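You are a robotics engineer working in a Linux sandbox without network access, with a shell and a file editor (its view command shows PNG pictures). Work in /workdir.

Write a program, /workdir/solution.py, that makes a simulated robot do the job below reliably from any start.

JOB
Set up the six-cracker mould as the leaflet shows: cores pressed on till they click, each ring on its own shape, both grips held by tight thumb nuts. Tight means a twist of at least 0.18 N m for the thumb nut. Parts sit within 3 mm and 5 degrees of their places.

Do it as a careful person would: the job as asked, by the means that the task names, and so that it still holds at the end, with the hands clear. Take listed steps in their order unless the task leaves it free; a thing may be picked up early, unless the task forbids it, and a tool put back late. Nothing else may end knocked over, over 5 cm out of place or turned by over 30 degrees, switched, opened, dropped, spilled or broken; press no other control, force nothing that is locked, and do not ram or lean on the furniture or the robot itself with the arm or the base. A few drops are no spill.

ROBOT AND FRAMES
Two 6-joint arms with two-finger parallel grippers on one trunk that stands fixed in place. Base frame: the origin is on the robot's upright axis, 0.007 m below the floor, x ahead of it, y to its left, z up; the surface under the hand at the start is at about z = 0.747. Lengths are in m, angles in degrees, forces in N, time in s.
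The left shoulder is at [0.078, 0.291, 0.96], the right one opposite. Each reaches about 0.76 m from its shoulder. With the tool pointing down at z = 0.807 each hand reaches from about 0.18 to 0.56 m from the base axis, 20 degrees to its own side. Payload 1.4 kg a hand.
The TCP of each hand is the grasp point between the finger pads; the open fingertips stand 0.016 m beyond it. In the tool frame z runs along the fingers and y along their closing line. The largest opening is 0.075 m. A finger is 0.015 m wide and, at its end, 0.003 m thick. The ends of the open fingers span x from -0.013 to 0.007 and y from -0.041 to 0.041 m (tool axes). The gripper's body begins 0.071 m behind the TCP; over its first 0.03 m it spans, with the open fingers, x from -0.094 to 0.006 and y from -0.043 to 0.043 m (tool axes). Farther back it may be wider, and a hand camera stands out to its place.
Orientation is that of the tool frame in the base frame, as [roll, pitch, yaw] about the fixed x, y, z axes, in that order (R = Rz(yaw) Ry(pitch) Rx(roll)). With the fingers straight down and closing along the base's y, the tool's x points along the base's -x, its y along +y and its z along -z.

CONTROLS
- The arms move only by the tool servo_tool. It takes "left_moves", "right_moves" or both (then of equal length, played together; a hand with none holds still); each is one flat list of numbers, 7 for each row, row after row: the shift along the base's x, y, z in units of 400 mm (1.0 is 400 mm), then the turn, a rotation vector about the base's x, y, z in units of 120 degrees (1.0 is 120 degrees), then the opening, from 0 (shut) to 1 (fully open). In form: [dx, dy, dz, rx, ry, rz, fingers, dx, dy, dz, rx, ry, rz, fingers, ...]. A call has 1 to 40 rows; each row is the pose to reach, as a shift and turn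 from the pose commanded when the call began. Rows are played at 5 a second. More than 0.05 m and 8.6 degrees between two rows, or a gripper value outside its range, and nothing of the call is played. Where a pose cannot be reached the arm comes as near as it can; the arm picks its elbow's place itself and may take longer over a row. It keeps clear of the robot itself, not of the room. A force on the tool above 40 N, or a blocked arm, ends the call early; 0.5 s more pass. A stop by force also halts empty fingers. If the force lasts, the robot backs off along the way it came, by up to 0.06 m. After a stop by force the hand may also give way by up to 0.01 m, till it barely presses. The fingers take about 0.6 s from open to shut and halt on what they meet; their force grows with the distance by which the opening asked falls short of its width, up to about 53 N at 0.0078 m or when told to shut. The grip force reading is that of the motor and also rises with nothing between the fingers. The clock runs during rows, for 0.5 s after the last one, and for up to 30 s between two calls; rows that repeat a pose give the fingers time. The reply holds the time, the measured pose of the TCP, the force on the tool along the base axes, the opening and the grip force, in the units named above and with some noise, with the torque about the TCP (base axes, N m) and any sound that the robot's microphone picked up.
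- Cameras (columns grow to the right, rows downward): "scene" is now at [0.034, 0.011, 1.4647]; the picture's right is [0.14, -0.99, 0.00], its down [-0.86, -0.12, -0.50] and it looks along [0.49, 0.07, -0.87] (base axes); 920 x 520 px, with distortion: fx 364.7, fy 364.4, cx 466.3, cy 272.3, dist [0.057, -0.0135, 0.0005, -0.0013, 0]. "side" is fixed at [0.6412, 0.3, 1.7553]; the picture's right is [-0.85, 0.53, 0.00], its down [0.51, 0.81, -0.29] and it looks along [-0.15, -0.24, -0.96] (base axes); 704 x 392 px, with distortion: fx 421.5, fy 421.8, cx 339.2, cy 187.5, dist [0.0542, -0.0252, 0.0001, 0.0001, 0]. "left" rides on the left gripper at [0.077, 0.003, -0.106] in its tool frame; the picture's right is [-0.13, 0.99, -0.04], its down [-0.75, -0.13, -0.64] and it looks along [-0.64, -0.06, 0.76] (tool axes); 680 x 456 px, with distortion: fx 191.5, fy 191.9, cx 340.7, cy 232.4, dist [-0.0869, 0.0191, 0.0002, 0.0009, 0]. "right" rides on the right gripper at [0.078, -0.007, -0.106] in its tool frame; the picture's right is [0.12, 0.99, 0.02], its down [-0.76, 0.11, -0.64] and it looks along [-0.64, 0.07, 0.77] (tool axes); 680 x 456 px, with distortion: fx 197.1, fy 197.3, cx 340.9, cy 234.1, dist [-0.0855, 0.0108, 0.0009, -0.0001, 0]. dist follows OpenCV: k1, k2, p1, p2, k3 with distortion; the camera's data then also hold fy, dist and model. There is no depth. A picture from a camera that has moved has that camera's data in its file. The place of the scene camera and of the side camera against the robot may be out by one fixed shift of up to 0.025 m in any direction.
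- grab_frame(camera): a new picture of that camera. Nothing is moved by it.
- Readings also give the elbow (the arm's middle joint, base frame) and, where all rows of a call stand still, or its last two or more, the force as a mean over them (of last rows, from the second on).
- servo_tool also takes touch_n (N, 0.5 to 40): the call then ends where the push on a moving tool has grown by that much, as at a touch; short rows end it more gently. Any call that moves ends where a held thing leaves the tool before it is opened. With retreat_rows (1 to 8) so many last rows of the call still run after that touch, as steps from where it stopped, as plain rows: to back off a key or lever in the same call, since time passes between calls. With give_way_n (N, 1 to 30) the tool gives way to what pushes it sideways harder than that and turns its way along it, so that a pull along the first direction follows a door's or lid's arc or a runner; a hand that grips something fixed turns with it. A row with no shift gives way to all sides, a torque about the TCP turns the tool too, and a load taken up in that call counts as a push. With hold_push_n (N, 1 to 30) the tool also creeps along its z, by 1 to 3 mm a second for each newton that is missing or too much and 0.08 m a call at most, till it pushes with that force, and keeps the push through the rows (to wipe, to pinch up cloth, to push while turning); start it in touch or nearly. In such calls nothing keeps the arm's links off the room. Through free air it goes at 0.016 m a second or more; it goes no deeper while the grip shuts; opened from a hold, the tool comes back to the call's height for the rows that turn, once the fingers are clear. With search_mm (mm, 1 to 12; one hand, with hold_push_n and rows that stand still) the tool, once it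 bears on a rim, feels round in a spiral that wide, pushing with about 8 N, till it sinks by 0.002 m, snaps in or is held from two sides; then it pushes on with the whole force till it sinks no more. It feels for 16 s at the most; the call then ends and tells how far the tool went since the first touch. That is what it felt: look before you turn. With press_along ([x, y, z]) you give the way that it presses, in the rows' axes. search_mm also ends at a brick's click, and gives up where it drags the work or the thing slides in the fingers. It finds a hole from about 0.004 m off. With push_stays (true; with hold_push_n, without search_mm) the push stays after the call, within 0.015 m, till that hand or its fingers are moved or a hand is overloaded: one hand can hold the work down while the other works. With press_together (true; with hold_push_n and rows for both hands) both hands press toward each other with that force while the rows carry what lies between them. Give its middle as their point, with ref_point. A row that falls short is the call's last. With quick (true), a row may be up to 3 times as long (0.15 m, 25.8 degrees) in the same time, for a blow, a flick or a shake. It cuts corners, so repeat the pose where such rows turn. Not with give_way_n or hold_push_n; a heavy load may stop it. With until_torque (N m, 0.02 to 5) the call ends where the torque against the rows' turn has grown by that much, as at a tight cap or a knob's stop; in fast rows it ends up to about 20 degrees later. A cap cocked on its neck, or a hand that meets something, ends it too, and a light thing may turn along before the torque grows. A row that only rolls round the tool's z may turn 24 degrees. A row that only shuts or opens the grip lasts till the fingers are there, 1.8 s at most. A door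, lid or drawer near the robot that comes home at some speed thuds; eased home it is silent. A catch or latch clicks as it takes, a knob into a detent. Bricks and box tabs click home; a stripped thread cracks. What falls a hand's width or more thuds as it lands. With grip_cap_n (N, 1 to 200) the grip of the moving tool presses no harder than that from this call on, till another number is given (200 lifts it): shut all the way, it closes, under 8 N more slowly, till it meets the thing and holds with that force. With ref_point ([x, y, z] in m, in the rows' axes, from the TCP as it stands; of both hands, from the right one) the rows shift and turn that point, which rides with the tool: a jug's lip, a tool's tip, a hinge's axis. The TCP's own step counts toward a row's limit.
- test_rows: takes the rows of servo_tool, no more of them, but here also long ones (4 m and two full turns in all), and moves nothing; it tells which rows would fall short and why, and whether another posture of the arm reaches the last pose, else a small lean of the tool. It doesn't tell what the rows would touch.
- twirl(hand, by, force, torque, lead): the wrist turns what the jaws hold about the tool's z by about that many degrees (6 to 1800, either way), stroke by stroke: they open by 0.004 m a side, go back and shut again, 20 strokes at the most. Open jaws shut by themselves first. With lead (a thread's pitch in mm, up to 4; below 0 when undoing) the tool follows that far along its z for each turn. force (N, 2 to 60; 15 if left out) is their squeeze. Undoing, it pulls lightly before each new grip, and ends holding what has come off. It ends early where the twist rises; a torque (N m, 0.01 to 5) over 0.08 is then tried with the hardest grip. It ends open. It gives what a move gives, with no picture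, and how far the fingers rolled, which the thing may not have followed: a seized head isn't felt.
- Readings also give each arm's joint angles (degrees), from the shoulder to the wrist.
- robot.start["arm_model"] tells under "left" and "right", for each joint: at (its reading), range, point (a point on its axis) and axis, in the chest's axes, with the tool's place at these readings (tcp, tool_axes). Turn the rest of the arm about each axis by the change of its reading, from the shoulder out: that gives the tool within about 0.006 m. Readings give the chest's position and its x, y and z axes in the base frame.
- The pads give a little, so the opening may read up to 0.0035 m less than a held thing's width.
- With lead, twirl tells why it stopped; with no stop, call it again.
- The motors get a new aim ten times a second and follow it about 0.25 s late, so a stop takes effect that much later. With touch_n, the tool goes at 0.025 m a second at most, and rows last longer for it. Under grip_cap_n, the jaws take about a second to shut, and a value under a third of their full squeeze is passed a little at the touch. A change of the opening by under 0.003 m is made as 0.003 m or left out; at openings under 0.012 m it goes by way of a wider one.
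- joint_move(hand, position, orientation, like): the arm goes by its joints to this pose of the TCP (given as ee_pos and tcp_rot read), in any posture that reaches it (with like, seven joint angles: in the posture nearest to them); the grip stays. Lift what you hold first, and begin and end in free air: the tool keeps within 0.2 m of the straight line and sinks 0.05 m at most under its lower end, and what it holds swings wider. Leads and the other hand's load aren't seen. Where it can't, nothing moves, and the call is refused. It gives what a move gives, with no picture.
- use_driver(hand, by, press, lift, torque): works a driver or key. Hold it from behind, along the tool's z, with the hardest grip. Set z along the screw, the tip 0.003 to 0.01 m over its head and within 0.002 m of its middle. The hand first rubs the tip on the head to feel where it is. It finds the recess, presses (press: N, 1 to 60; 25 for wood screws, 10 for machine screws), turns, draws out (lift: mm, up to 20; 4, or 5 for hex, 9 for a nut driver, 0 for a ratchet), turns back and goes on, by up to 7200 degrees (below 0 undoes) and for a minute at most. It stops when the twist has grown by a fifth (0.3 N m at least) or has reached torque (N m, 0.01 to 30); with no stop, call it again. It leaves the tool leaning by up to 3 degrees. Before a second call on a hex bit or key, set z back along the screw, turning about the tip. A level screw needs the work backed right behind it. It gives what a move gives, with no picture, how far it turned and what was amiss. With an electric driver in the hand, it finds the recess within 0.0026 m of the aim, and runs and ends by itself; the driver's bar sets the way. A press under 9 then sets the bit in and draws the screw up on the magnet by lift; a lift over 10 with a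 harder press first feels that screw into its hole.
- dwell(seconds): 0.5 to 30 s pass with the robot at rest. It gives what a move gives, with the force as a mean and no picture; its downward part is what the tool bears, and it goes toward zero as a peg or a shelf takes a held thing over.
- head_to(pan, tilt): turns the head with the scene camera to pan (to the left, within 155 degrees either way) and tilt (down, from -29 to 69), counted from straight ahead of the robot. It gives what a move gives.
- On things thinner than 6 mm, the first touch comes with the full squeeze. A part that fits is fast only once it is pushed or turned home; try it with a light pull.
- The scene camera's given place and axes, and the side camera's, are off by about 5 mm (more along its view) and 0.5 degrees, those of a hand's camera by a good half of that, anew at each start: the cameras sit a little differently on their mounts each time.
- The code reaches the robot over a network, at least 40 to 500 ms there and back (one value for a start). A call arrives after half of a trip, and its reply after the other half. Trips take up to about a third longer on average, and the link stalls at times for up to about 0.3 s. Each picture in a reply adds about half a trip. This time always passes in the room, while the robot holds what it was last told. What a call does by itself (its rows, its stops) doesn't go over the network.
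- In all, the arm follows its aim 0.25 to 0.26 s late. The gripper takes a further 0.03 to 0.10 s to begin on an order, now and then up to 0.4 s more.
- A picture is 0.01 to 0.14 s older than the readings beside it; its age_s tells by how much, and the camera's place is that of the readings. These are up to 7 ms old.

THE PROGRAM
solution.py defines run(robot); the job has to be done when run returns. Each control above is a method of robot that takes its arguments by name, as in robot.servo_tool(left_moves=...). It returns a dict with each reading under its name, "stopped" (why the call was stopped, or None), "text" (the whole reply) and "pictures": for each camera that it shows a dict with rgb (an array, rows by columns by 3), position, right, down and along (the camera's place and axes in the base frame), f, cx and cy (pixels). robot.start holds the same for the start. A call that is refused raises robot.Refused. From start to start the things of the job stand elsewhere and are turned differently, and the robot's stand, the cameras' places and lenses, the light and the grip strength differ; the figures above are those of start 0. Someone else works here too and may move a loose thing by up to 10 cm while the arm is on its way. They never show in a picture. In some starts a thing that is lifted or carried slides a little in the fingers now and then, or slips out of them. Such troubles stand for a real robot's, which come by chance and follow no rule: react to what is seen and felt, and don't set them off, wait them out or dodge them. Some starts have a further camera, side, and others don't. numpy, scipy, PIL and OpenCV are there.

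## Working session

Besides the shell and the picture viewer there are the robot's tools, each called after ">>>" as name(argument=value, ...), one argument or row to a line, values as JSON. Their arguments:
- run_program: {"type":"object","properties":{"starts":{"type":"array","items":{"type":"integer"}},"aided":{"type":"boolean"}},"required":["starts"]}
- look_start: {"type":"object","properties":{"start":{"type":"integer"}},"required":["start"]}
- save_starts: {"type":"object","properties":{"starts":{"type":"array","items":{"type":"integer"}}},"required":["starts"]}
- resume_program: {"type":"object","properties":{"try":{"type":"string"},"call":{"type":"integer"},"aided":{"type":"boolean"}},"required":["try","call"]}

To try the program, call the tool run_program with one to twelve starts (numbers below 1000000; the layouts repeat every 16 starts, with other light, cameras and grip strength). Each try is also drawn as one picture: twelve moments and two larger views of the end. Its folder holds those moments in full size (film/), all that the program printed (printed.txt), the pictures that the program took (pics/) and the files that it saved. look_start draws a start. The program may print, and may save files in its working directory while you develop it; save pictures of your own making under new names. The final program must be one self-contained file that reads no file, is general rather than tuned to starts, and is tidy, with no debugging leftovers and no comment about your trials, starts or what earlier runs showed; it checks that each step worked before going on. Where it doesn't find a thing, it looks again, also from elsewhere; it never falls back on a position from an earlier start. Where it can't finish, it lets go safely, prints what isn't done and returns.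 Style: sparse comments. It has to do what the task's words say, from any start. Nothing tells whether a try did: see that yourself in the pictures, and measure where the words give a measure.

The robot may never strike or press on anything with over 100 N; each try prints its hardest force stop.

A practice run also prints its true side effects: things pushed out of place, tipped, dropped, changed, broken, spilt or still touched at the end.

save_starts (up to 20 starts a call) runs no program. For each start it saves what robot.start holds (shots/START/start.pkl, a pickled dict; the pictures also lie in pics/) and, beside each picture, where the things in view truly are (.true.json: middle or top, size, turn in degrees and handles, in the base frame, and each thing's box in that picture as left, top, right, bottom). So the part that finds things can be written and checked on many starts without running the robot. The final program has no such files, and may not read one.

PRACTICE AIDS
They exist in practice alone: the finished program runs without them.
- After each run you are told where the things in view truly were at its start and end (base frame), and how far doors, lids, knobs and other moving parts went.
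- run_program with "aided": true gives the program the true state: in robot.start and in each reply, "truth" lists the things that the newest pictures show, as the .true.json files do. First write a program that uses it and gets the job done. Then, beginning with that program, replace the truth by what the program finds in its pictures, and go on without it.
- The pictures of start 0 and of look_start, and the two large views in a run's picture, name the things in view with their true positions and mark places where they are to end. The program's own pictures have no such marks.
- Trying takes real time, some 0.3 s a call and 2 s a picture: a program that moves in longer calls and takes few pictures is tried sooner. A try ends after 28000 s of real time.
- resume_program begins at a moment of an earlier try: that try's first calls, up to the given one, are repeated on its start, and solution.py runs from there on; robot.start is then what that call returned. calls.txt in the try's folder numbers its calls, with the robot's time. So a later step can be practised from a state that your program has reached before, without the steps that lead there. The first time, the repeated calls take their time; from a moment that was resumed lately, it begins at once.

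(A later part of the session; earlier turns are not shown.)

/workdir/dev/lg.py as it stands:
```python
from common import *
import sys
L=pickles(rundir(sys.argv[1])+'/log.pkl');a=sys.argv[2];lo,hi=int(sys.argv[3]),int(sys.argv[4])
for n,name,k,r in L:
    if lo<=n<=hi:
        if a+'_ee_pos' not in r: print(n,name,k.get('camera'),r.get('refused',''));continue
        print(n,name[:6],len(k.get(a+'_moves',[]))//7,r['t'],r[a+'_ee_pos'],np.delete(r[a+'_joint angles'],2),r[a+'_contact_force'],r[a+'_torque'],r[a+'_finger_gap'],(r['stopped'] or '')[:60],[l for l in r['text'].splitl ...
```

```bash
cd /workdir && cat dev/src/b_vision.py dev/src/e_calib.py
```

```text
# ---------------------------------------------------------------- shapes

class Prism:
    """Upright prism over a convex outline. It is hollow if it has a wall, and its top edge may be bevelled."""

    def __init__(self, colour, sides, width, low, high, wall=0.0, length=None, centre=(0, 0), turn=0.0, bevel=0.0):
        self.colour, self.low, self.high, self.wall = colour, low, high, wall
        angles = turn + 2 * np.pi * np.arange(sides) / sides
        self.normals = n = np.c_[np.cos(angles), np.sin(angles), np.zeros(sides)]
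        half = np.full(sides, width / 2)
        half[1::2] = (length or width) / 2
        self.offsets = half + n[:, :2] @ centre
        self.centre = np.array([*centre, (low + high) / 2])
        profile = [(0, low), (0, high - bevel)] + [(bevel, high)] * bool(bevel) + [(wall, high), (wall, low)] * bool(wall)
        self.rims = [self.corners(self.offsets - inset) + z * UP for inset, z in profile]
        self.faces = [-UP, n] + [n + UP] * bool(bevel) + [UP] + [-n, -UP] * bool(wall)
        self.points = np.vstack([self.rims[0], self.rims[0] + (high - low) * UP])
        self.radius = norm(self.points - self.centre, axis=1).max()

    def filled(self, d=(0, 0, 0)):
        return Prism(self.colour, len(self.normals), 2 * self.offsets[0], self.low + d[2], self.high + d[2], 0.0,
                     2 * self.offsets[1], d[:2], angle_of(self.normals[0]))

    def corners(self, offsets):
        a, b = np.roll(self.normals, 1, 0), self.normals
        da, db = np.roll(offsets, 1), offsets
        det = a[:, 0] * b[:, 1] - a[:, 1] * b[:, 0]
        return np.c_[(da * b[:, 1] - db * a[:, 1]) / det, (db * a[:, 0] - da * b[:, 0]) / det, 0 * det]

    def silhouette(self, eye, step):
        """Points along the outline seen from eye, and the outward direction across the line of sight."""
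        foot, n = self.rims[0], self.normals
        facing = n @ eye > self.offsets
        edge = (facing != np.roll(facing, 1)) & (self.high > self.low)
        starts, ends, outs = [foot[edge]], [self.rims[1][edge]], [(n + np.roll(n, 1, 0))[edge]]
        for rim, face, next_face in zip(self.rims, self.faces, self.faces[1:]):
            edge = ((eye - rim) * face).sum(1) * ((eye - rim) * next_face).sum(1) < 0
            starts.append(rim[edge])
            ends.append(np.roll(rim, -1, 0)[edge])
            outs.append((face + next_face)[edge])
        starts, runs, outs = np.vstack(starts), np.vstack(ends) - np.vstack(starts), np.vstack(outs)
        lengths = norm(np.cross(runs, starts - eye), axis=1) / norm(starts - eye, axis=1) + 1e-9
        total = np.cumsum(lengths)
        s = np.arange(step / 2, total[-1], step)
        i = np.searchsorted(total, s)
        X = starts[i] + runs[i] * (1 - (total[i] - s) / lengths[i])[:, None]
        out = np.cross(runs[i], X - eye)
        return X, out * (np.sign((out * outs[i]).sum(1)) / norm(out, axis=1))[:, None]

    def hit(self, eye, X):
        """Where the rays from eye through X first meet the prism: 1 at X, infinite for a miss."""
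        def span(normals, offsets):
            rate = (X - eye) @ normals.T + 1e-15
            t = (offsets - normals @ eye) / rate
            return np.where(rate < 0, t, -np.inf).max(1), np.where(rate > 0, t, np.inf).min(1)

        first, last = span(np.vstack([self.normals, UP, -UP]), np.r_[self.offsets, self.high, -self.low])
        if self.wall:
            enter, leave = span(self.normals, self.offsets - self.wall)
            first = np.where((enter < first) & (first < leave), leave, first)
        return np.where((first <= last) & (first > 0), first, np.inf)


# ---------------------------------------------------------------- pictures

# Each colour is a stretch in (red against green, yellow against blue), as logarithms.
COLOURS = {
    "white": [(0.0, 0.0), (0.02, 0.06)],
    "board": [(0.22, 0.45), (0.28, 0.62)],
    "table": [(-0.30, -0.25), (-0.35, -0.60)],
    "green": [(-0.35, 0.25), (-0.55, 0.65)],
    "pink": [(0.45, -0.05), (1.00, -0.10)],
    "yellow": [(0.12, 1.00), (0.30, 1.50)],
    "brown": [(0.62, 0.45), (0.85, 0.75)],
}
GROUNDS = ("white", "board", "table")
CHROMA_STEP, CHROMA_BINS = 0.025, 160
GAMMA = 1.3
SWELL = 4.0


def chroma(rgb, white):
    L = np.log(rgb / white + 8)
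    return np.stack([L[..., 0] - L[..., 1], (L[..., 0] + L[..., 1]) / 2 - L[..., 2]], -1)


class Palette:
    """What the colours of the job look like to one camera."""

    def __init__(self):
        self.white = np.ones(3, np.float32)
        self.colours = {name: np.array(ends) for name, ends in COLOURS.items()}
        self.update()

    def update(self):
        axis = (np.arange(CHROMA_BINS) - CHROMA_BINS / 2 + 0.5) * CHROMA_STEP
        grid = np.stack(np.meshgrid(axis, axis, indexing="ij"), -1)
        far = {}
        for name, shades in self.colours.items():
            for a, b in zip(shades, shades[1:]):
                t = np.clip((grid - a) @ (b - a) / ((b - a) @ (b - a) + 1e-9), 0, 1)
                far[name] = np.minimum(far.get(name, np.inf), norm((grid - a - t[..., None] * (b - a)) * [1.4, 1], axis=-1))
        self.tables = {}
        for name, own in far.items():
            other = np.min([d * (1 if n in GROUNDS else 2) for n, d in far.items() if n != name], 0)
            self.tables[name] = np.clip(0.5 + 1.2 * (other - own) / (other + own + 1e-6), 0, 1).astype(np.float32).ravel()
        # White in the shade takes on much of the colour round it.
        tinge = np.max([grid @ c.mean(0) / norm(c.mean(0)) ** 2 for name, c in self.colours.items() if name != "white"], 0)
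        self.tables["white"] = np.clip(1.3 - 1.2 * tinge, 0, 1).astype(np.float32).ravel()


class View:
    """A picture and the pose of its camera. Pixels that the robot itself hides are blind."""

    def __init__(self, picture, T, palette):
        self.rgb = np.asarray(picture["rgb"], np.float32)
        self.T, self.palette = T, palette
        self.focal = np.array([picture["f"], picture.get("fy", picture["f"])])
        self.middle = np.array([picture["cx"], picture["cy"]])
        self.dist = np.array(picture.get("dist", np.zeros(5)), float)
        self.blind = np.zeros(self.rgb.shape[:2], np.float32)
        self.maps, self.bins = {}, None

    @property
    def eye(self):
        return self.T[:3, 3]

    def project(self, X):
        c = (X - self.eye) @ self.T[:3, :3]
        depth = np.maximum(c[..., 2], 1e-4)
        x, y = c[..., 0] / depth, c[..., 1] / depth
        k1, k2, p1, p2, k3 = self.dist
        r = np.minimum(x * x + y * y, 6.0)
        g = 1 + r * (k1 + r * (k2 + r * k3))
        u = np.stack([x * g + 2 * p1 * x * y + p2 * (r + 2 * x * x), y * g + 2 * p2 * x * y + p1 * (r + 2 * y * y)], -1)
        return np.where((r < 6)[..., None], u, 9 * u / norm(u + 1e-9, axis=-1, keepdims=True)) * self.focal + self.middle

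    def on_level(self, pixels, z):
        """The points at height z that these pixels show."""
        u = (np.array(pixels, float).reshape(-1, 1, 2) - self.middle) / self.focal
        rays = np.c_[cv2.undistortPoints(u, np.eye(3), self.dist)[:, 0], np.ones(len(u))] @ self.T[:3, :3].T
        return self.eye + rays * ((z - self.eye[2]) / np.minimum(rays[:, 2], -0.02))[:, None]

    def pixel_size(self, point):
        return norm(point - self.eye) / self.focal[0]

    def sample(self, image, pixels, outside=0.0):
        grid = pixels.astype(np.float32).reshape(-1, pixels.shape[-2], 2)
        if not grid.size:
            return np.zeros(pixels.shape[:-1] + image.shape[2:], np.float32)
        values = cv2.remap(image, grid, None, cv2.INTER_LINEAR, borderValue=outside)
        return values.reshape(pixels.shape[:-1] + image.shape[2:])

    def sees(self, pixels):
        return self.sample(self.blind, pixels, 1.0) < 0.01

    def likeness(self, colour):
        """For each pixel, from 0 to 1, how much it has that colour."""
        if self.bins is None:
            cell = np.clip(chroma(self.rgb, self.palette.white) / CHROMA_STEP + CHROMA_BINS / 2, 0, CHROMA_BINS - 1)
            self.bins = cell[..., 0].astype(int) * CHROMA_BINS + cell[..., 1].astype(int)
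        if colour not in self.maps:
            self.maps[colour] = self.palette.tables[colour][self.bins]
            if colour == "white":
                self.maps[colour] *= np.clip(self.rgb[..., 1] / 20 - 1, 0, 1)
        return self.maps[colour]

    def repaint(self):
        self.maps, self.bins = {}, None

    def mask(self, X, margin):
        """The pixels that a convex body ahead of the camera covers."""
        hull = cv2.convexHull(self.project(X).round().astype(np.int32))
        image = cv2.fillConvexPoly(np.zeros(self.blind.shape, np.uint8), hull, 1)
        return cv2.polylines(image, [hull], True, 1, 2 * margin) > 0

    def cover(self, X, margin):
        """The same for a body that may reach behind the camera."""
        def ahead(points):
            local = (points - self.eye) @ self.T[:3, :3]
            return points[2.3 * local[:, 2] > norm(local[:, :2], axis=1)]

        if len(ahead(X)) < len(X):
            X = ahead(np.linspace(X[:, None], X[None], 9).reshape(-1, 3))
        return self.mask(X, margin) if len(X) >= 3 else np.zeros(self.blind.shape, bool)

    def hide(self, X, margin):
        self.blind[self.cover(X, margin)] = 1

    def blobs(self, colour, least):
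        count, _, stats, centres = cv2.connectedComponentsWithStats(
            ((self.likeness(colour) > 0.5) & (self.blind == 0)).astype(np.uint8))
        keep = [i for i in range(1, count) if stats[i, cv2.CC_STAT_AREA] >= least]
        return centres[keep], stats[keep, cv2.CC_STAT_AREA]


# ---------------------------------------------------------------- fitting shapes to pictures

def outline(view, shape, T, others=(), gap=2.5):
    """The visible outline of a shape at pose T: points and directions in its own frame, and colours."""
    eye = apply(inv(T), view.eye)
    parts = []
    for prism in shape:
        size = view.pixel_size(apply(T, prism.centre))
        X, out = prism.silhouette(eye, max(gap * size, min(prism.radius / 12, 0.006)))
        if prism.wall:
            keep = np.isinf(prism.hit(eye, X + 1.5 * size * out))
            X, out = X[keep], out[keep]
        parts.append((X, out * size, np.full(len(X), prism.colour, object), np.full(len(X), id(prism))))
    X, out, colours, owners = (np.concatenate(p) for p in zip(*parts))
    world = apply(T, X - out)
    sight = world - view.eye
    keep = np.ones(len(X), bool)
    for other, place in [(shape, T), *others]:
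        local, local_eye = apply(inv(place), world), apply(inv(place), view.eye)
        for prism in other:
            near = norm(np.cross(apply(place, prism.centre) - view.eye, sight), axis=1) < prism.radius * norm(sight, axis=1)
            near &= owners != id(prism)
            if near.any():
                keep[near] &= prism.hit(local_eye, local[near]) > 1
    return X[keep], out[keep], colours[keep]


def contrast(view, edge, T, shifts=np.zeros((1, 3)), depth=1.5):
    """How well an outline parts its colour from the rest, for each shift; and the share that is in view."""
    X, out, colours = edge
    total, seen = np.zeros(len(shifts)), np.zeros(len(shifts))
    for colour in set(colours):
        own = colours == colour
        inner, outer = (view.project(apply(T, X[own] + s * depth * out[own]) + shifts[:, None]) for s in (-1, 1))
        visible = view.sees(inner) & view.sees(outer)
        like = view.likeness(colour)
        total += ((view.sample(like, inner) - view.sample(like, outer)) * visible).sum(1)
        seen += visible.sum(1)
    return total / np.maximum(seen, 0.5 * len(X) + 1), seen / (len(X) + 1e-9)


def disc(radius, step, heights=(0,)):
    axis = np.arange(-np.ceil(radius / step), np.ceil(radius / step) + 1) * step
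    return np.array([(x, y, z) for x in axis for y in axis for z in heights if np.hypot(x, y) <= radius + step / 2])


def search(views, shape, poses, radius, others=()):
    """These poses, each at its best shift of up to radius, the best first."""
    size = views[0].pixel_size(poses[0][:3, 3])
    step = max(1.5 * size, radius / 10)
    shifts = disc(radius, step, (0, -0.002, 0.002, -0.004, 0.004) if len(views) > 1 else (0,))
    found = []
    for T in poses:
        scores = np.mean([contrast(v, outline(v, shape, T, others, 4), T, shifts, max(1.5, 0.8 * step / size))[0] for v in views], 0)
        found.append((scores.max(), shifted(T, shifts[scores.argmax()])))
    return sorted(found, key=lambda f: -f[0])


def find_edges(view, edge, T, reach):
    """Looks for the true edge across each point of an outline, up to reach pixels away."""
    X, out, colours = edge
    at = view.project(apply(T, X))
    along = view.project(apply(T, X + 0.1 * np.cross(out, (X - apply(inv(T), view.eye))) / norm(T[:3, 3] - view.eye))) - at
    across = np.c_[along[:, 1], -along[:, 0]] / (norm(along, axis=1, keepdims=True) + 1e-12)
    across *= np.sign(((view.project(apply(T, X + out)) - at) * across).sum(1))[:, None]
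    steps = np.arange(-reach - 5, reach + 5.1, 0.5)
    lines = at[:, None] + steps[:, None] * across[:, None]
    like = np.zeros(lines.shape[:2])
    for colour in set(colours):
        like[colours == colour] = view.sample(view.likeness(colour), lines[colours == colour])
    sums = np.cumsum(like, 1)
    middle = np.arange(10, len(steps) - 10)
    drop = (sums[:, middle - 1] - sums[:, middle - 6] - sums[:, middle + 5] + sums[:, middle]) / 5
    best = (drop * (1 - 0.3 * (steps[middle] / reach) ** 2)).argmax(1)
    rows = np.arange(len(X))
    near = middle[best][:, None] + np.arange(-10, 11)
    window = lines[rows[:, None], near]
    rgb = view.sample(view.rgb, window) ** GAMMA * 255 ** (1 - GAMMA)

    # The edge is placed by the part of the inner colour that shading of the outer one cannot produce.
    inner, outer = rgb[:, 4:7].mean(1), rgb[:, -6:-2].mean(1) + 1
    shade = outer / norm(outer, axis=1, keepdims=True)
    brighter = ((inner - outer) * shade).sum(1, keepdims=True) * shade
    hue = inner - outer - brighter
    signal = hue + brighter / (1 + (norm(hue, axis=1, keepdims=True) / 6) ** 4)
    slope = -gaussian_filter1d(np.einsum("nsc,nc->ns", rgb, signal), 1.6, order=1, mode="nearest")
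    peak = slope[:, 6:-6].argmax(1) + 6
    before, top, after = (slope[rows, peak + i] for i in (-1, 0, 1))
    where = steps[near[rows, peak]] + 0.25 * (after - before) / np.maximum(2 * top - before - after, 1e-6)
    good = (drop[rows, best] > 0.35) & view.sees(window[:, 6:-6]).all(1) & (top >= np.maximum(before, after))
    return X[good], (at + where[:, None] * across)[good], across[good]


def twisted(T, d):
    return pose(T[:3, 3] + d[:3], rot(d[3:]) @ T[:3, :3])


def difference(A, B):
    return np.r_[A[:3, 3] - B[:3, 3], rotvec(A[:3, :3] @ B[:3, :3].T)]


class Fit:
    """Pose of a shape fitted to the edges in some views, held near T by sigma (shifts, then turns, in these axes).

    Blur and shade move all edges in or out alike; that swell is fitted too, so that it does not pass for distance."""

    def __init__(self, views, shape, T, sigma, others=(), reaches=(5, 3, 2), axes=np.eye(3)):
        scaled = np.kron(np.eye(2), axes) / sigma
        prior, stiffness, swell = T, block_diag(scaled @ scaled.T, SWELL), 0.0
        for reach in reaches:
            edges = [outline(view, shape, T, others) for view in views]
            marks = [find_edges(view, edge, T, reach) for view, edge in zip(views, edges)]

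            def misses(P):
                return swell + np.concatenate([((v.project(apply(P, X)) - at) * n).sum(1) for v, (X, at, n) in zip(views, marks)])

            for _ in range(3):
                miss = misses(T)
                J = np.stack([(misses(twisted(T, 1e-5 * d)) - miss) / 1e-5 for d in np.eye(6)] + [np.ones(len(miss))], 1)
                weight = 1 / (1 + (miss / (0.25 * reach)) ** 2) / (0.5 * reach) ** 2
                normal = J.T @ (J * weight[:, None])
                step = -np.linalg.solve(normal + stiffness, J.T @ (weight * miss) + stiffness @ np.r_[difference(T, prior), swell])
                T, swell = twisted(T, step[:6]), swell + step[6]
        self.T, self.information = T, normal[:6, :6]
        self.swell = swell  # dev
        self.count = int((abs(miss) < 0.8).sum())
        self.share = self.count / (sum(len(edge[0]) for edge in edges) + 1e-9)
        scores, seen = np.array([contrast(v, edge, T) for v, edge in zip(views, edges)])[..., 0].T
        self.found = self.share / (seen.mean() + 1e-9)
        self.merit = min((scores.mean() + self.share / max(seen.mean(), 0.5)) / 2, 0.15 + scores[seen > 0.4].min(initial=1))


# ---------------------------------------------------------------- self-calibration on the plate

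FINGER_TIP = np.array([0.0039, 0.0011, 0.0147])
ARM_MEAN = rad(np.r_[np.zeros(12), 0.09, 0, 0, 0, 0.04, 0, 0, 0, 0, 0.2, 0, 0])
ARM_SIGMA = np.r_[rad([1, 0.7, 0.7, 3, 3, 3]), [0.003] * 3, rad([0.35] * 3), rad([0.1, 0.02, 0.02, 0.05, 0.1, 0.1]),
                  rad([0.001, 0.02, 0.05, 0.2, 0.15, 0.001])]


def finger_tips(gap):
    return (FINGER_TIP + [0, gap / 2, 0]) * [[1, -1, 1], [1, 1, 1]]


def find_finger_tips(views, gap):
    """Pixels of the two open finger tips: they are what stays dark in all the views."""
    view, found = views[0], []
    for tip, root in zip(finger_tips(gap), finger_tips(gap + 0.008) - [0.004, 0, 0.033]):
        a, b = view.project(apply(view.tool, [tip, root]))
        unit = (a - b) / norm(a - b) * view.focal[0] / 200
        along, across = np.arange(-22, 16, 0.2), np.arange(-20, 20, 0.2)
        grid = a + along[:, None, None] * unit + across[:, None] * [-unit[1], unit[0]]
        patch = np.percentile([v.sample(v.rgb, grid)[..., 1] for v in views], 70, axis=0)
        dark = patch < (np.percentile(patch[:40], 15) + np.median(patch[-50:])) / 2
        labels = cv2.connectedComponents(dark.astype(np.uint8))[1]
        finger = labels == np.bincount(labels[0], dark[0], 2).argmax()
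        end = np.nonzero(finger.any(1))[0].max()
        if not 15 <= end < len(along) - 5:
            return None
        found.append(grid[end, int(round(np.nonzero(finger[end - 15:end + 1])[1].mean()))])
    return np.array(found)


class Sighting:
    """The plate as a hand's camera saw it, and the joint readings at that time."""

    def __init__(self, arm, shot, view, fit):
        self.arm, self.q, self.drive = arm, shot[1], shot[2]
        self.seen = inv(view.T) @ fit.T
        axes = np.kron(np.eye(2), view.T[:3, :3])
        lever = np.eye(6)
        lever[:3, 3:] = -np.cross(np.eye(3), self.seen[:3, 3])
        spread = np.linalg.inv(6 * axes.T @ fit.information @ axes + 1e-3 * np.eye(6))
        self.weight = np.linalg.inv(np.linalg.cholesky(spread + lever @ np.diag([5e-4] * 3 + [2e-3] * 3) ** 2 @ lever.T))

    def miss(self, plate, k):
        camera = self.arm.true_pose(self.q, self.drive) @ self.arm.camera_mount
        return self.weight @ difference(inv(camera) @ plate, pose(k * self.seen[:3, 3], self.seen[:3, :3]))


def calibrate(sightings, tips, plate):
    """Fits the errors of the arms and their cameras; returns the plate's pose and the scale of the parts."""
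    arms = list({s.arm: None for s in sightings})

    def misses(x, arm):
        arm.errors = x[5:].reshape(len(arms), -1)[arms.index(arm)]
        rows = [s.miss(pose(x[:3], rot_z(x[3])), x[4]) for s in sightings if s.arm is arm]
        if arm in tips:
            lens, gap, pixels = tips[arm]
            rows.append((lens.project(apply(lens.T @ inv(arm.camera_mount), finger_tips(gap))) - pixels).ravel() / 0.5)
        return np.concatenate(rows)

    x = np.r_[plate[:3, 3], yaw_of(plate), 1.0, np.tile(ARM_MEAN, len(arms))]
    mean, stiffness = x.copy(), np.diag(np.r_[[0.1] * 5, np.tile(ARM_SIGMA, len(arms))] ** -2.0)
    for softness in (1000, 30, 8, 3, 3, 3):
        A, b = stiffness.copy(), stiffness @ (x - mean)
        for i, arm in enumerate(arms):
            own = np.r_[:5, 5 + i * len(ARM_SIGMA) + np.arange(len(ARM_SIGMA))]
            miss = misses(x, arm)
            J = np.stack([misses(x + 1e-6 * d, arm) - miss for d in np.eye(len(x))[own]], 1) / 1e-6
            weight = 1 / (1 + (miss / softness) ** 2)
            A[np.ix_(own, own)] += J.T @ (J * weight[:, None])
            b[own] += J.T @ (weight * miss)
        x = x - np.linalg.solve(A, b)
    if max(np.median(abs(misses(x, arm))) for arm in arms) > 2:
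        raise Trouble("the hands' cameras disagree with the joints")
    return pose(x[:3], rot_z(x[3])), x[4]
```

```bash
cd /workdir && cat dev/hooks.py | head -120; cat dev/exp/full.py; cat dev/ms.py; cat dev/nt.sh
```

```text
# ======== dev only
import pickle as _pk, os as _os, time as _time, traceback as _tb
np.set_printoptions(precision=4, suppress=True, linewidth=170)
class Logged:
    def __init__(s, r, pics=False):
        _R[0] = s; s._t0 = _time.time(); s.limit = 1e9; s._pics = pics; s._r = r; s.start = r.start; s.Refused = r.Refused; s.n = 0; s.truth = r.start.get('truth'); s.last = r.start
        s._f = open('log.pkl', 'wb'); _pk.dump((0, 'start', {}, {a: b for a, b in r.start.items() if a != 'pictures'}), s._f)
    def __getattr__(s, name):
        def call(**k):
            if _time.time() - s._t0 > s.limit: raise RuntimeError('time limit')
            s.n += 1
            try: r = getattr(s._r, name)(**k)
            except s.Refused as e:
                _pk.dump((s.n, name, k, {'refused': str(e)}), s._f); s._f.flush(); raise
            if r.get('truth'): s.truth = r['truth']
            if s._pics and name == 'grab_frame':
                p = dict(r['pictures'][k['camera']]); p['rgb'] = cv2.imencode('.png', np.asarray(p['rgb'], np.uint8))[1]; p['cam'] = k['camera']
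                _os.makedirs('kept', exist_ok=True); _pk.dump(p, open(f'kept/{s.n}.pkl', 'wb'))
            if 'left_ee_pos' in r: s.last = r
            _pk.dump((s.n, name, k, {a: b for a, b in r.items() if a != 'pictures'}), s._f); s._f.flush()
            return r
        return call
def note(*a):
    with open('notes.txt', 'a') as f: print(*a, file=f)
def keep(name, x):
    with open(name + '.pkl', 'ab') as f: _pk.dump(x, f)
class _P(_pk.Pickler):
    def persistent_id(s, o):
        if isinstance(o, Logged): return '#robot'
        if isinstance(o, type) and globals().get(o.__name__) is o and o.__module__ == Logged.__module__: return o.__name__
    def reducer_override(s, o):
        if type(o).__module__ == Logged.__module__ and globals().get(type(o).__name__) is type(o):
            import copyreg; return copyreg._reconstructor, (type(o), object, None), o.__dict__
        return NotImplemented
def save(job, label=''):
    r = job.robot; r.dwell(seconds=0.5)
    with open(f'state_{r.n}.pkl', 'wb') as f: _P(f).dump(job)
    note('STATE', r.n, label)
def restore(robot, path):
    class U(_pk.Unpickler):
        def persistent_load(s, i): return robot if i == '#robot' else globals()[i]
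    robot.n = int(path.split('_')[-1][:-4])
    return U(open('/workdir/runs/' + path, 'rb')).load()
def mm(x): return (np.array(x) * 1e3).round(1)
_R = [None]
def snap(view, items, label, half=None):
    try:
        pts = [view.project(apply(T, outline(view, shape, T, gap=2.0)[0])) for shape, T in items]
        al = np.vstack(pts); H, W = view.blind.shape; al = al[(al[:, 0] > 0) & (al[:, 0] < W) & (al[:, 1] > 0) & (al[:, 1] < H)]
        c = (al.min(0) + al.max(0)) / 2 if len(al) else np.array([W, H]) / 2
        h = int(half or (max(np.ptp(al, axis=0).max() * 0.55 + 15, 36) if len(al) else 200)); S = 480 if half else 240
        x0, y0 = int(c[0]) - h, int(c[1]) - h; k = S / (2 * h)
        im = np.pad(view.rgb[..., ::-1].astype(np.uint8), ((600, 600), (600, 600), (0, 0)))[y0 + 600:y0 + 2 * h + 600, x0 + 600:x0 + 2 * h + 600]
        im = cv2.resize(im, (S, S), interpolation=cv2.INTER_CUBIC)
        for u in (al - [x0, y0] + .5) * k - .5: cv2.circle(im, tuple((u * 16).astype(int)), 8, (255, 255, 0), -1, cv2.LINE_AA, 4)
        n = _R[0].n; cv2.putText(im, f'{n} {label}', (3, 14), 0, 0.45, (0, 255, 0), 1, cv2.LINE_AA)
        _os.makedirs('snaps', exist_ok=True); i = len(_os.listdir('snaps'))
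        cv2.imwrite(f'snaps/{i:04d}_{n}_{label.split()[0]}.jpg', im, [cv2.IMWRITE_JPEG_QUALITY, 88])
    except Exception as e: note('snap failed', e)
_KIND = {'mould core': 'core', 'thumb nut': 'nut', 'wooden grip': 'grip', 'round ring': 'yellow', 'square ring': 'green', 'six-sided ring': 'pink'}
def audit(cell):
    T = [t for t in cell.robot.truth or [] if t['name'] in _KIND]; B = cell.bench; pairs = []
    for t in T:
        c = [p for p in B.parts if p.kind == _KIND[t['name']]]
        if c: pairs.append((t, min(c, key=lambda p: norm(p.middle - t['centre']))))
    if not pairs: return
    d = np.median([p.middle - t['centre'] for t, p in pairs], 0); out = []; used = []
    for t in T:
        c = [p for p in B.parts if p.kind == _KIND[t['name']] and p not in used and norm(p.middle - d - t['centre']) < 0.014]
        if c: used.append(min(c, key=lambda p: norm(p.middle - d - t['centre'])))
        else: out.append(f"MISSED {_KIND[t['name']]} {t['centre']} t{t['tilt']}")
    out += [f'EXTRA {p.kind} {p.middle.round(3)}' for p in B.loose if p not in used]
    if out: note('audit', cell.robot.n, '; '.join(out))
def refresh(job):
    for p in job.bench.parts:
        q = Part(p.kind, job.bench.k, p.T)
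        for a, b in q.__dict__.items():
            if a in ('shape', 'body', 'bulk', 'pinch', 'half_height') or a not in p.__dict__: setattr(p, a, b)
    for pal in [job.palette] + [a.palette for a in job.arms]: pal.update()
    job.setbacks, job.whim = 0, np.random.default_rng(0)
    if job.origin is None: job.origin = job.bench.plate @ pose([job.__dict__.get('drawn', 0), 0, 0])
    for s, t in zip(job.bench.seats, sum(leaflet_steps(job.bench.k), [])):
        for a, b in t.__dict__.items():
            if a not in ('part', 'done'): setattr(s, a, b)
def run(robot):
    robot = Logged(robot, pics=True); t0 = _time.time(); start = int(_os.getcwd().split('start')[-1]); arg = """@ARG"""
    opt = eval(arg) if arg.startswith('{') else {'state': arg} if arg else {}
    robot.limit = opt.get('limit', 1e9); globals()['MOST_SETBACKS'] = opt.get('troubles', 4)
    try:
        if 'state' in opt:
            st = opt['state']; job = restore(robot, st[start] if isinstance(st, dict) else st); refresh(job); exec(opt.get('do', ''))
        else: job = Job(robot); job.prepare()
        job.skip = opt.get(start, 0)
        job.assemble()
    except Exception: note(_tb.format_exc()); print(_tb.format_exc()[-200:])
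    note('END calls', robot.n, 't', robot.last.get('t'), 'real %.0f cpu %.0f' % (_time.time() - t0, _time.process_time()), 'not done:', [str(s) for s in job.bench.seats if not s.done])
# ms.py cols RUN:n[:label] ... -> dev/t.png   (n may be lo-hi)
from common import *
import sys
cols=int(sys.argv[1]);ims=[]
for a in sys.argv[2:]:
    r,n,*l=a.split(':');lo,hi=(n.split('-')*2)[:2] if '-' not in n else n.split('-')
    for f in sorted(glob.glob(rundir(r)+'/snaps/*.jpg')):
        _,m,lab=os.path.basename(f)[:-4].split('_')
        if int(lo)<=int(m)<=int(hi) and (lab in l[0].split(',') if l else lab not in('plate','survey')):
            im=cv2.imread(f);cv2.putText(im,r,(3,im.shape[0]-5),0,.45,(0,255,255));ims.append(im)
ims=ims[:42];S=min(max(i.shape[0] for i in ims),1500//min(cols,len(ims)));ims=[cv2.resize(i,(S,S),interpolation=cv2.INTER_AREA) for i in ims];cols=min(cols,len(ims))
while len(ims)%cols: ims.append(np.zeros((S,S,3),np.uint8))
cv2.imwrite('/workdir/dev/t.png',np.vstack([np.hstack(ims[j:j+cols]) for j in range(0,len(ims),cols)]))
#!/bin/bash
# nt.sh RUN_START pattern : compact notes
d=$(printf "/workdir/runs/%03d_start%s" ${1%_*} ${1#*_}); echo "== $1"
grep -E "$2" $d/notes.txt | sed -E "s/ aimed.*drift/ dr/; s/ motor.*//; s/\[ +/[/g; s/  +/ /g; s/'//g; s/([0-9]{3})\.[0-9]?/\1/g" | cut -c1-${3:-150}
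```

```bash
cd /workdir && bash dev/nt.sh 033_33 'MOVE|TROUBLE|locate|hole|landed' 170 | head -40; python3 dev/ms.py 4 033_33:58-68 033_33:316-320
```

```text
== 033_33grep: /workdir/runs/027_start33/notes.txt: No such file or directory
```

```bash
cd /workdir && bash dev/nt.sh 33_33 'MOVE|TROUBLE|locate|hole|landed' 170 | head -24; python3 dev/ms.py 6 33_33:58-68 33_33:310-320
```

```text
== 33_33
 locate core [0.2 -1.1 -0.4] tilt 90 merit 0.52
 hole left lying cos 0.66 dark 0.01
MOVE 63 core [392 219 752] tilt 90 cost 2.1 (left, 45, -93, None, [420, 202, 765], -135, 40)
 locate core [0.6 2.3 0.3] tilt 90 merit 0.49
TROUBLE 67 a core is not where it was seen [advance, <genexpr>, deliver, take, locate]
 locate core [-1.1 0.2 2.1] tilt 0 merit 0.52
 hole left standing cos 0.61 dark -0.05
MOVE 79 core [427 22.4 758] tilt 0 cost 0.2 (left, 30, -44, near left core, [621, 116, 788], -23, 30)
 locate core [1.9 -0.6 -2.1] tilt 0 merit 0.40
 locate core [0.9 -1.5 -1.4] tilt 0 merit 0.35
 landed [-2.6 1.2 0.7] opening 37.5
 locate core [-1.9 0.7 2.9] tilt 90 merit 0.68
 hole right lying cos 0.69 dark -0.13
MOVE 109 core [473 -152 755] tilt 90 cost 1.8 (right, 55, 30, None, [462, -171, 765], -225, 35)
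 locate core [0.9 -1.1 -2.9] tilt 90 merit 0.54
 locate core [1.4 1.4 -1. ] tilt 90 merit 0.47
 landed [-5.6 -0.1 -2.1] opening 37.5
 locate core [-0.9 -0.6 0.7] tilt 90 merit 0.48
 landed [-1.1 1.1 -3.4] opening 37.5
 locate core [-1.8 -0.3 1.1] tilt 90 merit 0.72
 hole right lying cos 0.66 dark -0.16
MOVE 133 core [430 -17.3 753] tilt 90 cost 3.4 (right, 40, -260, None, [452, -236, 765], -225, 40)
 locate core [-0.5 1.6 -1.1] tilt 90 merit 0.71
```

View /workdir/dev/t.png

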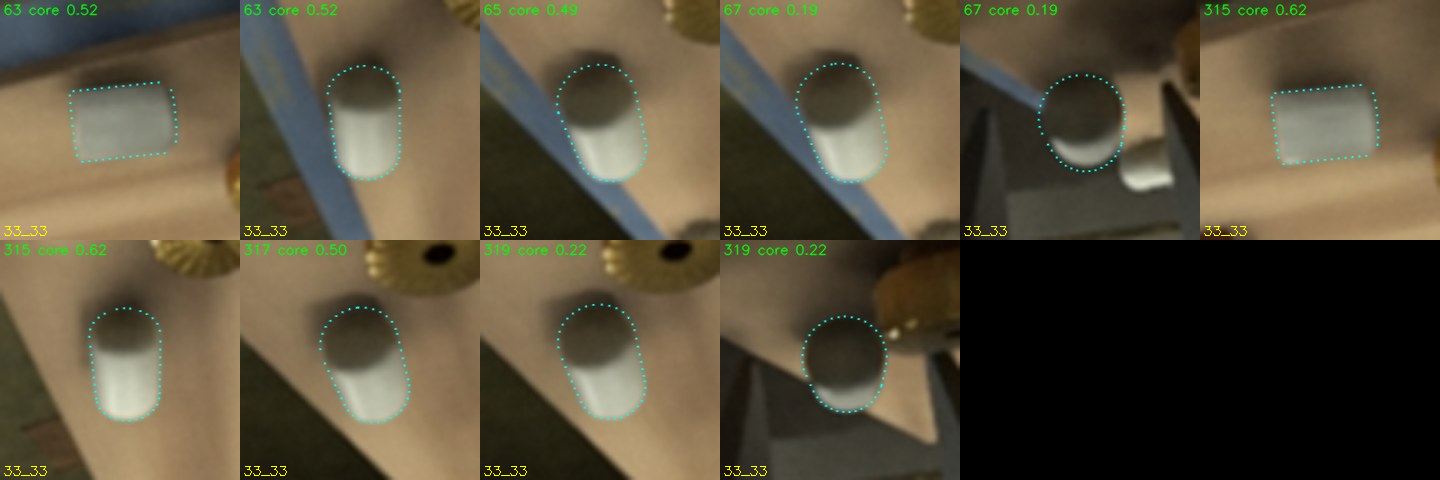

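```bash
cd /workdir && for s in 35 40 46 47; do bash dev/nt.sh 33_$s 'TROUBLE|audit|slide|^k|END' 200 | uniq -c | head -24; done
```

```text
      1 == 33_35
      1 k 0.925 draw 0.030 board [175 304]
      1 TROUBLE 66 stopped in row 9 (left hand): the force on the tool passed its limit at 40 N (the readings are from after the stop); the commanded pose is now the measured one [advance, <genexpr>, deliver,
      1 slide -30.0 left 45.0 5.0 board [515 45.7]
      1 slide -30.0 right 45.0 5.0 board [515 45.7]
      1 END calls 1088 t 1903 real 2402 cpu 163 not done: [far right core, far left green ring, far middle pink ring, far right yellow ring, near left yellow ring, near middle pink ring, near right green ring
      1 == 33_40
      1 k 0.971 draw 0.090 board [166 300]
      1 TROUBLE 117 a core is not where it was seen [advance, <genexpr>, deliver, inspect, locate]
      1 slide -90.0 left 45.0 5.3 board [597 -131 ]
      1 slide -90.0 right 45.0 5.1 board [597 -131 ]
      1 TROUBLE 365 no part for the far left core can be had [advance]
      1 TROUBLE 379 no part for the far left core can be had [advance]
      1 TROUBLE 393 no part for the far left core can be had [advance]
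      1 TROUBLE 412 no part for the far left core can be had [advance]
      1 TROUBLE 431 no part for the far left core can be had [advance]
      1 END calls 431 t 796 real 1002 cpu 45 not done: [far left core, far middle core, far left green ring, far middle pink ring, far right yellow ring, near left yellow ring, near middle pink ring, near rig
      1 == 33_46
      1 k 1.018 draw 0.110 board [171 308]
      1 audit 58 MISSED green [0.789, -0.125, 0.75] t13; EXTRA green [0.812 -0.104 0.737]
      1 audit 104 MISSED green [0.789, -0.125, 0.75] t13; EXTRA green [0.812 -0.105 0.737]
      1 audit 132 MISSED green [0.789, -0.125, 0.75] t13; EXTRA green [0.812 -0.104 0.737]
      1 audit 153 MISSED green [0.789, -0.125, 0.75] t13; EXTRA green [0.812 -0.104 0.737]
      1 audit 174 MISSED green [0.789, -0.125, 0.75] t13; EXTRA green [0.812 -0.104 0.737]
      1 TROUBLE 183 a core is not where it was seen [advance, draw_plate, deliver, take, locate]
      1 audit 190 MISSED green [0.789, -0.125, 0.75] t13; EXTRA green [0.812 -0.104 0.737]
      1 audit 211 MISSED green [0.789, -0.125, 0.75] t13; MISSED core [0.554, -0.193, 0.753] t0; EXTRA green [0.812 -0.105 0.737]; EXTRA core [0.577 -0.182 0.74 ]
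      1 audit 232 MISSED green [0.789, -0.125, 0.75] t13; MISSED core [0.554, -0.193, 0.753] t0; EXTRA green [0.812 -0.104 0.737]; EXTRA core [0.577 -0.183 0.74 ]
      1 slide -110 left 45.0 5.5 board [594 99. ]
      1 slide -110 right 45.0 5.5 board [594 99. ]
      1 audit 259 MISSED green [0.785, -0.125, 0.747] t8; MISSED core [0.534, -0.195, 0.753] t0; EXTRA green [0.805 -0.104 0.738]; EXTRA core [0.557 -0.185 0.74 ]
      1 audit 286 MISSED green [0.785, -0.125, 0.747] t8; MISSED core [0.534, -0.195, 0.753] t0; EXTRA green [0.805 -0.104 0.738]; EXTRA core [0.557 -0.185 0.74 ]
      1 audit 312 MISSED green [0.785, -0.125, 0.747] t8; MISSED core [0.534, -0.195, 0.753] t0; EXTRA green [0.805 -0.104 0.738]; EXTRA core [0.557 -0.185 0.74 ]
      1 TROUBLE 317 a core is not where it was seen [advance, <genexpr>, deliver, inspect, locate]
      1 audit 324 MISSED green [0.785, -0.125, 0.747] t8; MISSED core [0.534, -0.195, 0.753] t0; EXTRA green [0.805 -0.104 0.738]; EXTRA core [0.557 -0.185 0.74 ]
      1 TROUBLE 329 a core is not where it was seen [advance, <genexpr>, deliver, inspect, locate]
      1 audit 336 MISSED green [0.785, -0.125, 0.747] t8; MISSED core [0.534, -0.195, 0.753] t0; EXTRA green [0.805 -0.104 0.738]; EXTRA core [0.557 -0.185 0.74 ]
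      1 TROUBLE 345 a core is not where it was seen [advance, <genexpr>, deliver, take, locate]
      1 audit 352 MISSED green [0.785, -0.125, 0.747] t8; MISSED core [0.534, -0.195, 0.753] t0; EXTRA green [0.805 -0.104 0.738]; EXTRA core [0.557 -0.185 0.74 ]
      1 audit 382 MISSED green [0.785, -0.125, 0.747] t8; EXTRA green [0.805 -0.104 0.738]
      1 TROUBLE 387 no part for the far middle core can be had [advance]
      1 == 33_47
      1 k 1.009 draw 0.120 board [185 318]
      1 audit 58 MISSED pink [0.768, 0.289, 0.767] t0; MISSED green [0.762, -0.219, 0.767] t0; EXTRA green [0.753 -0.245 0.769]; EXTRA pink [0.779 0.265 0.768]
      1 TROUBLE 70 a core is not where it was seen [advance, draw_plate, deliver, take, locate]
      1 audit 77 MISSED pink [0.768, 0.289, 0.767] t0; MISSED green [0.762, -0.219, 0.767] t0; EXTRA green [0.753 -0.245 0.769]; EXTRA pink [0.779 0.265 0.768]
      1 TROUBLE 87 a core is not where it was seen [advance, draw_plate, deliver, take, locate]
      1 audit 94 MISSED pink [0.768, 0.289, 0.767] t0; MISSED green [0.762, -0.219, 0.767] t0; EXTRA green [0.753 -0.245 0.769]; EXTRA pink [0.779 0.265 0.768]
      1 audit 123 MISSED pink [0.768, 0.289, 0.767] t0; MISSED yellow [0.664, -0.234, 0.767] t0; MISSED green [0.762, -0.219, 0.767] t0; EXTRA green [0.753 -0.245 0.769]; EXTRA pink [0.779 0.265 0.768]; EXTRA
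      1 audit 146 MISSED pink [0.768, 0.289, 0.767] t0; EXTRA pink [0.779 0.265 0.768]
      1 audit 168 MISSED pink [0.768, 0.289, 0.767] t0; EXTRA pink [0.779 0.265 0.768]
      1 audit 192 MISSED pink [0.768, 0.289, 0.767] t0; EXTRA pink [0.779 0.265 0.768]
      1 TROUBLE 197 a core is not where it was seen [advance, draw_plate, deliver, inspect, locate]
      1 audit 204 MISSED pink [0.768, 0.289, 0.767] t0; MISSED core [0.466, 0.198, 0.77] t0; EXTRA pink [0.779 0.265 0.768]; EXTRA core [0.475 0.186 0.768]
      1 audit 229 MISSED pink [0.768, 0.289, 0.767] t0; MISSED core [0.592, 0.284, 0.77] t0; EXTRA pink [0.779 0.265 0.768]; EXTRA core [0.603 0.267 0.772]
      1 audit 252 MISSED pink [0.768, 0.289, 0.767] t0; MISSED green [0.522, 0.235, 0.767] t0; MISSED core [0.466, 0.198, 0.77] t0; MISSED core [0.592, 0.284, 0.77] t0; MISSED nut [0.442, 0.251, 0.764] t0; EX
      1 slide -120 left 45.0 5.5 board [604 -17.9]
      1 slide -120 right 45.0 0.0 board [604 -17.9]
      1 TROUBLE 261 the fingers did not close on the plate [advance, draw_plate, slide_plate]
      1 audit 272 MISSED pink [0.768, 0.289, 0.767] t0; MISSED green [0.522, 0.235, 0.767] t0; MISSED core [0.466, 0.198, 0.77] t0; MISSED core [0.592, 0.284, 0.77] t0; MISSED nut [0.442, 0.251, 0.764] t0; EX
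      1 slide -120 left 45.0 5.5 board [604 -17.9]
      1 slide -120 right 45.0 5.5 board [604 -17.9]
      1 audit 295 MISSED yellow [0.618, 0.226, 0.767] t0; MISSED pink [0.752, 0.287, 0.767] t0; MISSED green [0.506, 0.234, 0.767] t0; MISSED core [0.448, 0.198, 0.77] t0; MISSED core [0.575, 0.283, 0.77] t0;
      1 audit 324 MISSED pink [0.752, 0.287, 0.767] t0; EXTRA pink [0.763 0.264 0.768]
      1 audit 354 MISSED pink [0.752, 0.287, 0.767] t0; EXTRA pink [0.763 0.264 0.769]
```

```bash
cd /workdir && bash dev/nt.sh 33_35 'MOVE|TROUBLE|hole|set down|slide|STATE' 130 | head -70 | cut -c1-125
```

```text
== 33_35
STATE 59 0 0 0 0
 hole left lying cos 0.67 dark -0.04
MOVE 63 core [309 149 755] tilt 90 cost 6.2 (left, 45, -67, None, [362, 143, 776], -135, 40)
TROUBLE 66 stopped in row 9 (left hand): the force on the tool passed its limit at 40 N (the readings are from after the stop
STATE 75 0 0 0 0
 hole left standing cos 0.70 dark -0.06
MOVE 79 core [356 44.9 768] tilt 0 cost 0.0 (left, 20, -47, near left core, [543, 122, 799], -22, 20)
STATE 107 1 0 0 0
 hole left standing cos 0.61 dark 0.01
MOVE 111 core [369 10.8 768] tilt 0 cost 0.0 (left, 25, -35, near middle core, [551, 51.4, 799], -22, 25)
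STATE 142 2 0 0 0
 hole left lying cos 0.68 dark 0.81
MOVE 146 core [360 209 762] tilt 90 cost inf False
 hole right lying cos 0.66 dark 0.53
MOVE 151 core [394 -145 764] tilt 90 cost inf False
 hole right lying cos 0.66 dark -0.23
MOVE 157 core [372 -100 764] tilt 90 cost 1.9 (right, 45, -242, None, [391, -87.5, 776], -210, 39)
 set down [0.4 -0.3 1.6] tilt 4
 hole right standing cos 0.65 dark -0.04
MOVE 175 core [398 -94. 767] tilt 0 cost 0.1 (right, 30, 29, near right core, [560, -22.3, 798], 22, 29)
STATE 202 3 0 0 0
 hole left lying cos 0.68 dark 0.79
MOVE 206 core [359 209 763] tilt 90 cost 2.0 (right, 45, -269, None, [360, 149, 776], -195, 39)
 set down [0.3 0.2 4.9] tilt 3
 hole left standing cos 0.61 dark -0.01
MOVE 230 core [372 143 767] tilt 0 cost 0.1 (left, 30, -45, far left core, [615, 132, 798], -22, 30)
STATE 255 4 0 0 0
 hole right lying cos 0.66 dark 0.48
MOVE 259 core [394 -145 764] tilt 90 cost inf False
 hole left lying cos 0.67 dark -0.15
MOVE 264 core [309 149 754] tilt 90 cost inf False
MOVE 264 nut [418 -161 763 ] tilt 0 cost 1.8 (right, 20, -15, None, [450, -148, 774], 0, 20)
 set down [-0.9 -0.8 -0.3] tilt 0
STATE 285 4 0 0 0
 hole right lying cos 0.66 dark 0.45
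MOVE 289 core [394 -145 764] tilt 90 cost 4.1 (right, -20, 15, None, [399, -127, 777], 75, 50)
 set down [-0.3 -0.9 1.8] tilt 18
 hole right standing cos 0.61 dark -0.03
MOVE 307 core [401 -128 768] tilt 0 cost 0.3 (left, 35, -49, far middle core, [623, 61.1, 798], -22, 35)
STATE 335 5 0 0 0
 hole left lying cos 0.67 dark -0.16
MOVE 339 core [309 150 754] tilt 90 cost inf False
slide -30.0 left 45.0 5.0 board [515 45.7]
slide -30.0 right 45.0 5.0 board [515 45.7]
STATE 360 5 0 0 0
 hole left lying cos 0.62 dark 0.11
MOVE 366 core [308 149 754] tilt 90 cost inf False
MOVE 366 grip [419 114 765] tilt 0 cost 1.6 (right, 20, 75, None, [398, 118, 776], 59, 20)
 set down [1.5 -1.6 3.2] tilt 1
STATE 384 5 0 0 0
 hole left lying cos 0.66 dark -0.09
MOVE 388 core [308 148 754] tilt 90 cost inf False
MOVE 388 grip [400 114 765] tilt 0 cost 1.5 (right, 20, 59, None, [398, 118, 776], 59, 20)
 set down [0.7 -1.1 3.3] tilt 0
STATE 406 5 0 0 0
 hole left lying cos 0.66 dark -0.08
MOVE 410 core [307 149 754] tilt 90 cost inf False
MOVE 410 grip [396 115 765] tilt 0 cost 1.5 (right, 20, 59, None, [398, 118, 776], 59, 20)
 set down [-0.6 -2.3 3.2] tilt 0
STATE 431 5 0 0 0
 hole left lying cos 0.67 dark -0.12
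MOVE 435 core [307 149 755 ] tilt 90 cost inf False
MOVE 435 grip [396 115 765] tilt 0 cost 1.5 (right, 20, 59, None, [398, 118, 776], 59, 20)
 set down [-0.1 -1. 3.5] tilt 0
STATE 456 5 0 0 0
 hole left lying cos 0.67 dark -0.15
MOVE 460 core [307 149 755] tilt 90 cost inf False
MOVE 460 grip [396 117 765] tilt 0 cost 1.5 (right, 20, 60, None, [398, 118, 776], 59, 20)
 set down [1.1 -0.7 4.2] tilt 0
```

```bash
cd /workdir && python3 dev/ms.py 3 33_35:55-60:survey 33_35:63-66 33_35:383-384:survey; python3 dev/lg.py 33_35 left 63 68 | cut -c1-220; bash dev/nt.sh 33_35 'TROUBLE' 400; cat dev/st.py dev/rv.py | head -60
```

```text
63 grab_frame left 
64 servo_ 4 88.8 [0.3228, 0.1541, 0.8208] [ 15.9   2.4 153.1 -10.7  56.  -42.7] [4.4, -1.4, -1.0] [0.09, -0.01, 0.0] 0.075  []
65 grab_frame left 
66 servo_ 9 91.6 [0.3138, 0.1575, 0.7705] [ 16.3  15.5 156.2 -25.   57.4 -40.9] [1.1, -0.3, -0.1] [0.04, 0.02, 0.0] 0.025 stopped in row 9 (left hand): the force on the tool passed i []
67 dwell 0 92.8 [0.3138, 0.1575, 0.7705] [ 16.3  15.5 156.2 -25.   57.4 -40.9] [-0.1, -0.6, 0.4] [0.03, 0.04, 0.03] 0.025  []
68 joint_ 0 93.7 [0.3138, 0.1575, 0.7705] [ 16.3  15.5 156.2 -25.   57.4 -40.9] [0.7, 0.0, 0.3] [0.04, 0.05, -0.02] 0.025  []
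== 33_35
TROUBLE 66 stopped in row 9 (left hand): the force on the tool passed its limit at 40 N (the readings are from after the stop); the commanded pose is now the measured one [advance, <genexpr>, deliver, take, land, servo]
import sys; sys.path.insert(0,'/workdir/dev')
import types
src=open('/workdir/dev/prog.py').read()+'\n'+open('/workdir/dev/hooks.py').read()
exec(compile(src,'prog','exec'),globals())
from common import rundir,pickles,getpic
class Dummy:
    Refused=Exception
def state(run,n):
    job=restore(Dummy(),rundir(run).split("/")[-1]+f"/state_{n}.pkl");refresh(job);return job
# replay helper: hand views of a logged run
from st import *
import viz
def replay(run,state_n):
    job=state(run,state_n);L=pickles(rundir(run)+'/log.pkl');V={}
    return job,L
def hview(job,L,run,n):
    e=[x for x in L if x[0]==n][0];arm=[a for a in job.arms if a.name==e[2]['camera']][0]
    last=[x for x in L if x[0]<n and 'left_ee_pos' in x[3]][-1]
    held,arm.held=arm.held,None;arm.read(last[3]);arm.held=held
    prev=[x for x in L if x[0]<last[0] and 'left_ee_pos' in x[3]][-1]
    v=arm.view(getpic(run,n),arm.q,0,arm.gap);v.truth=e[3].get('truth');v.arm=arm
    return v
```

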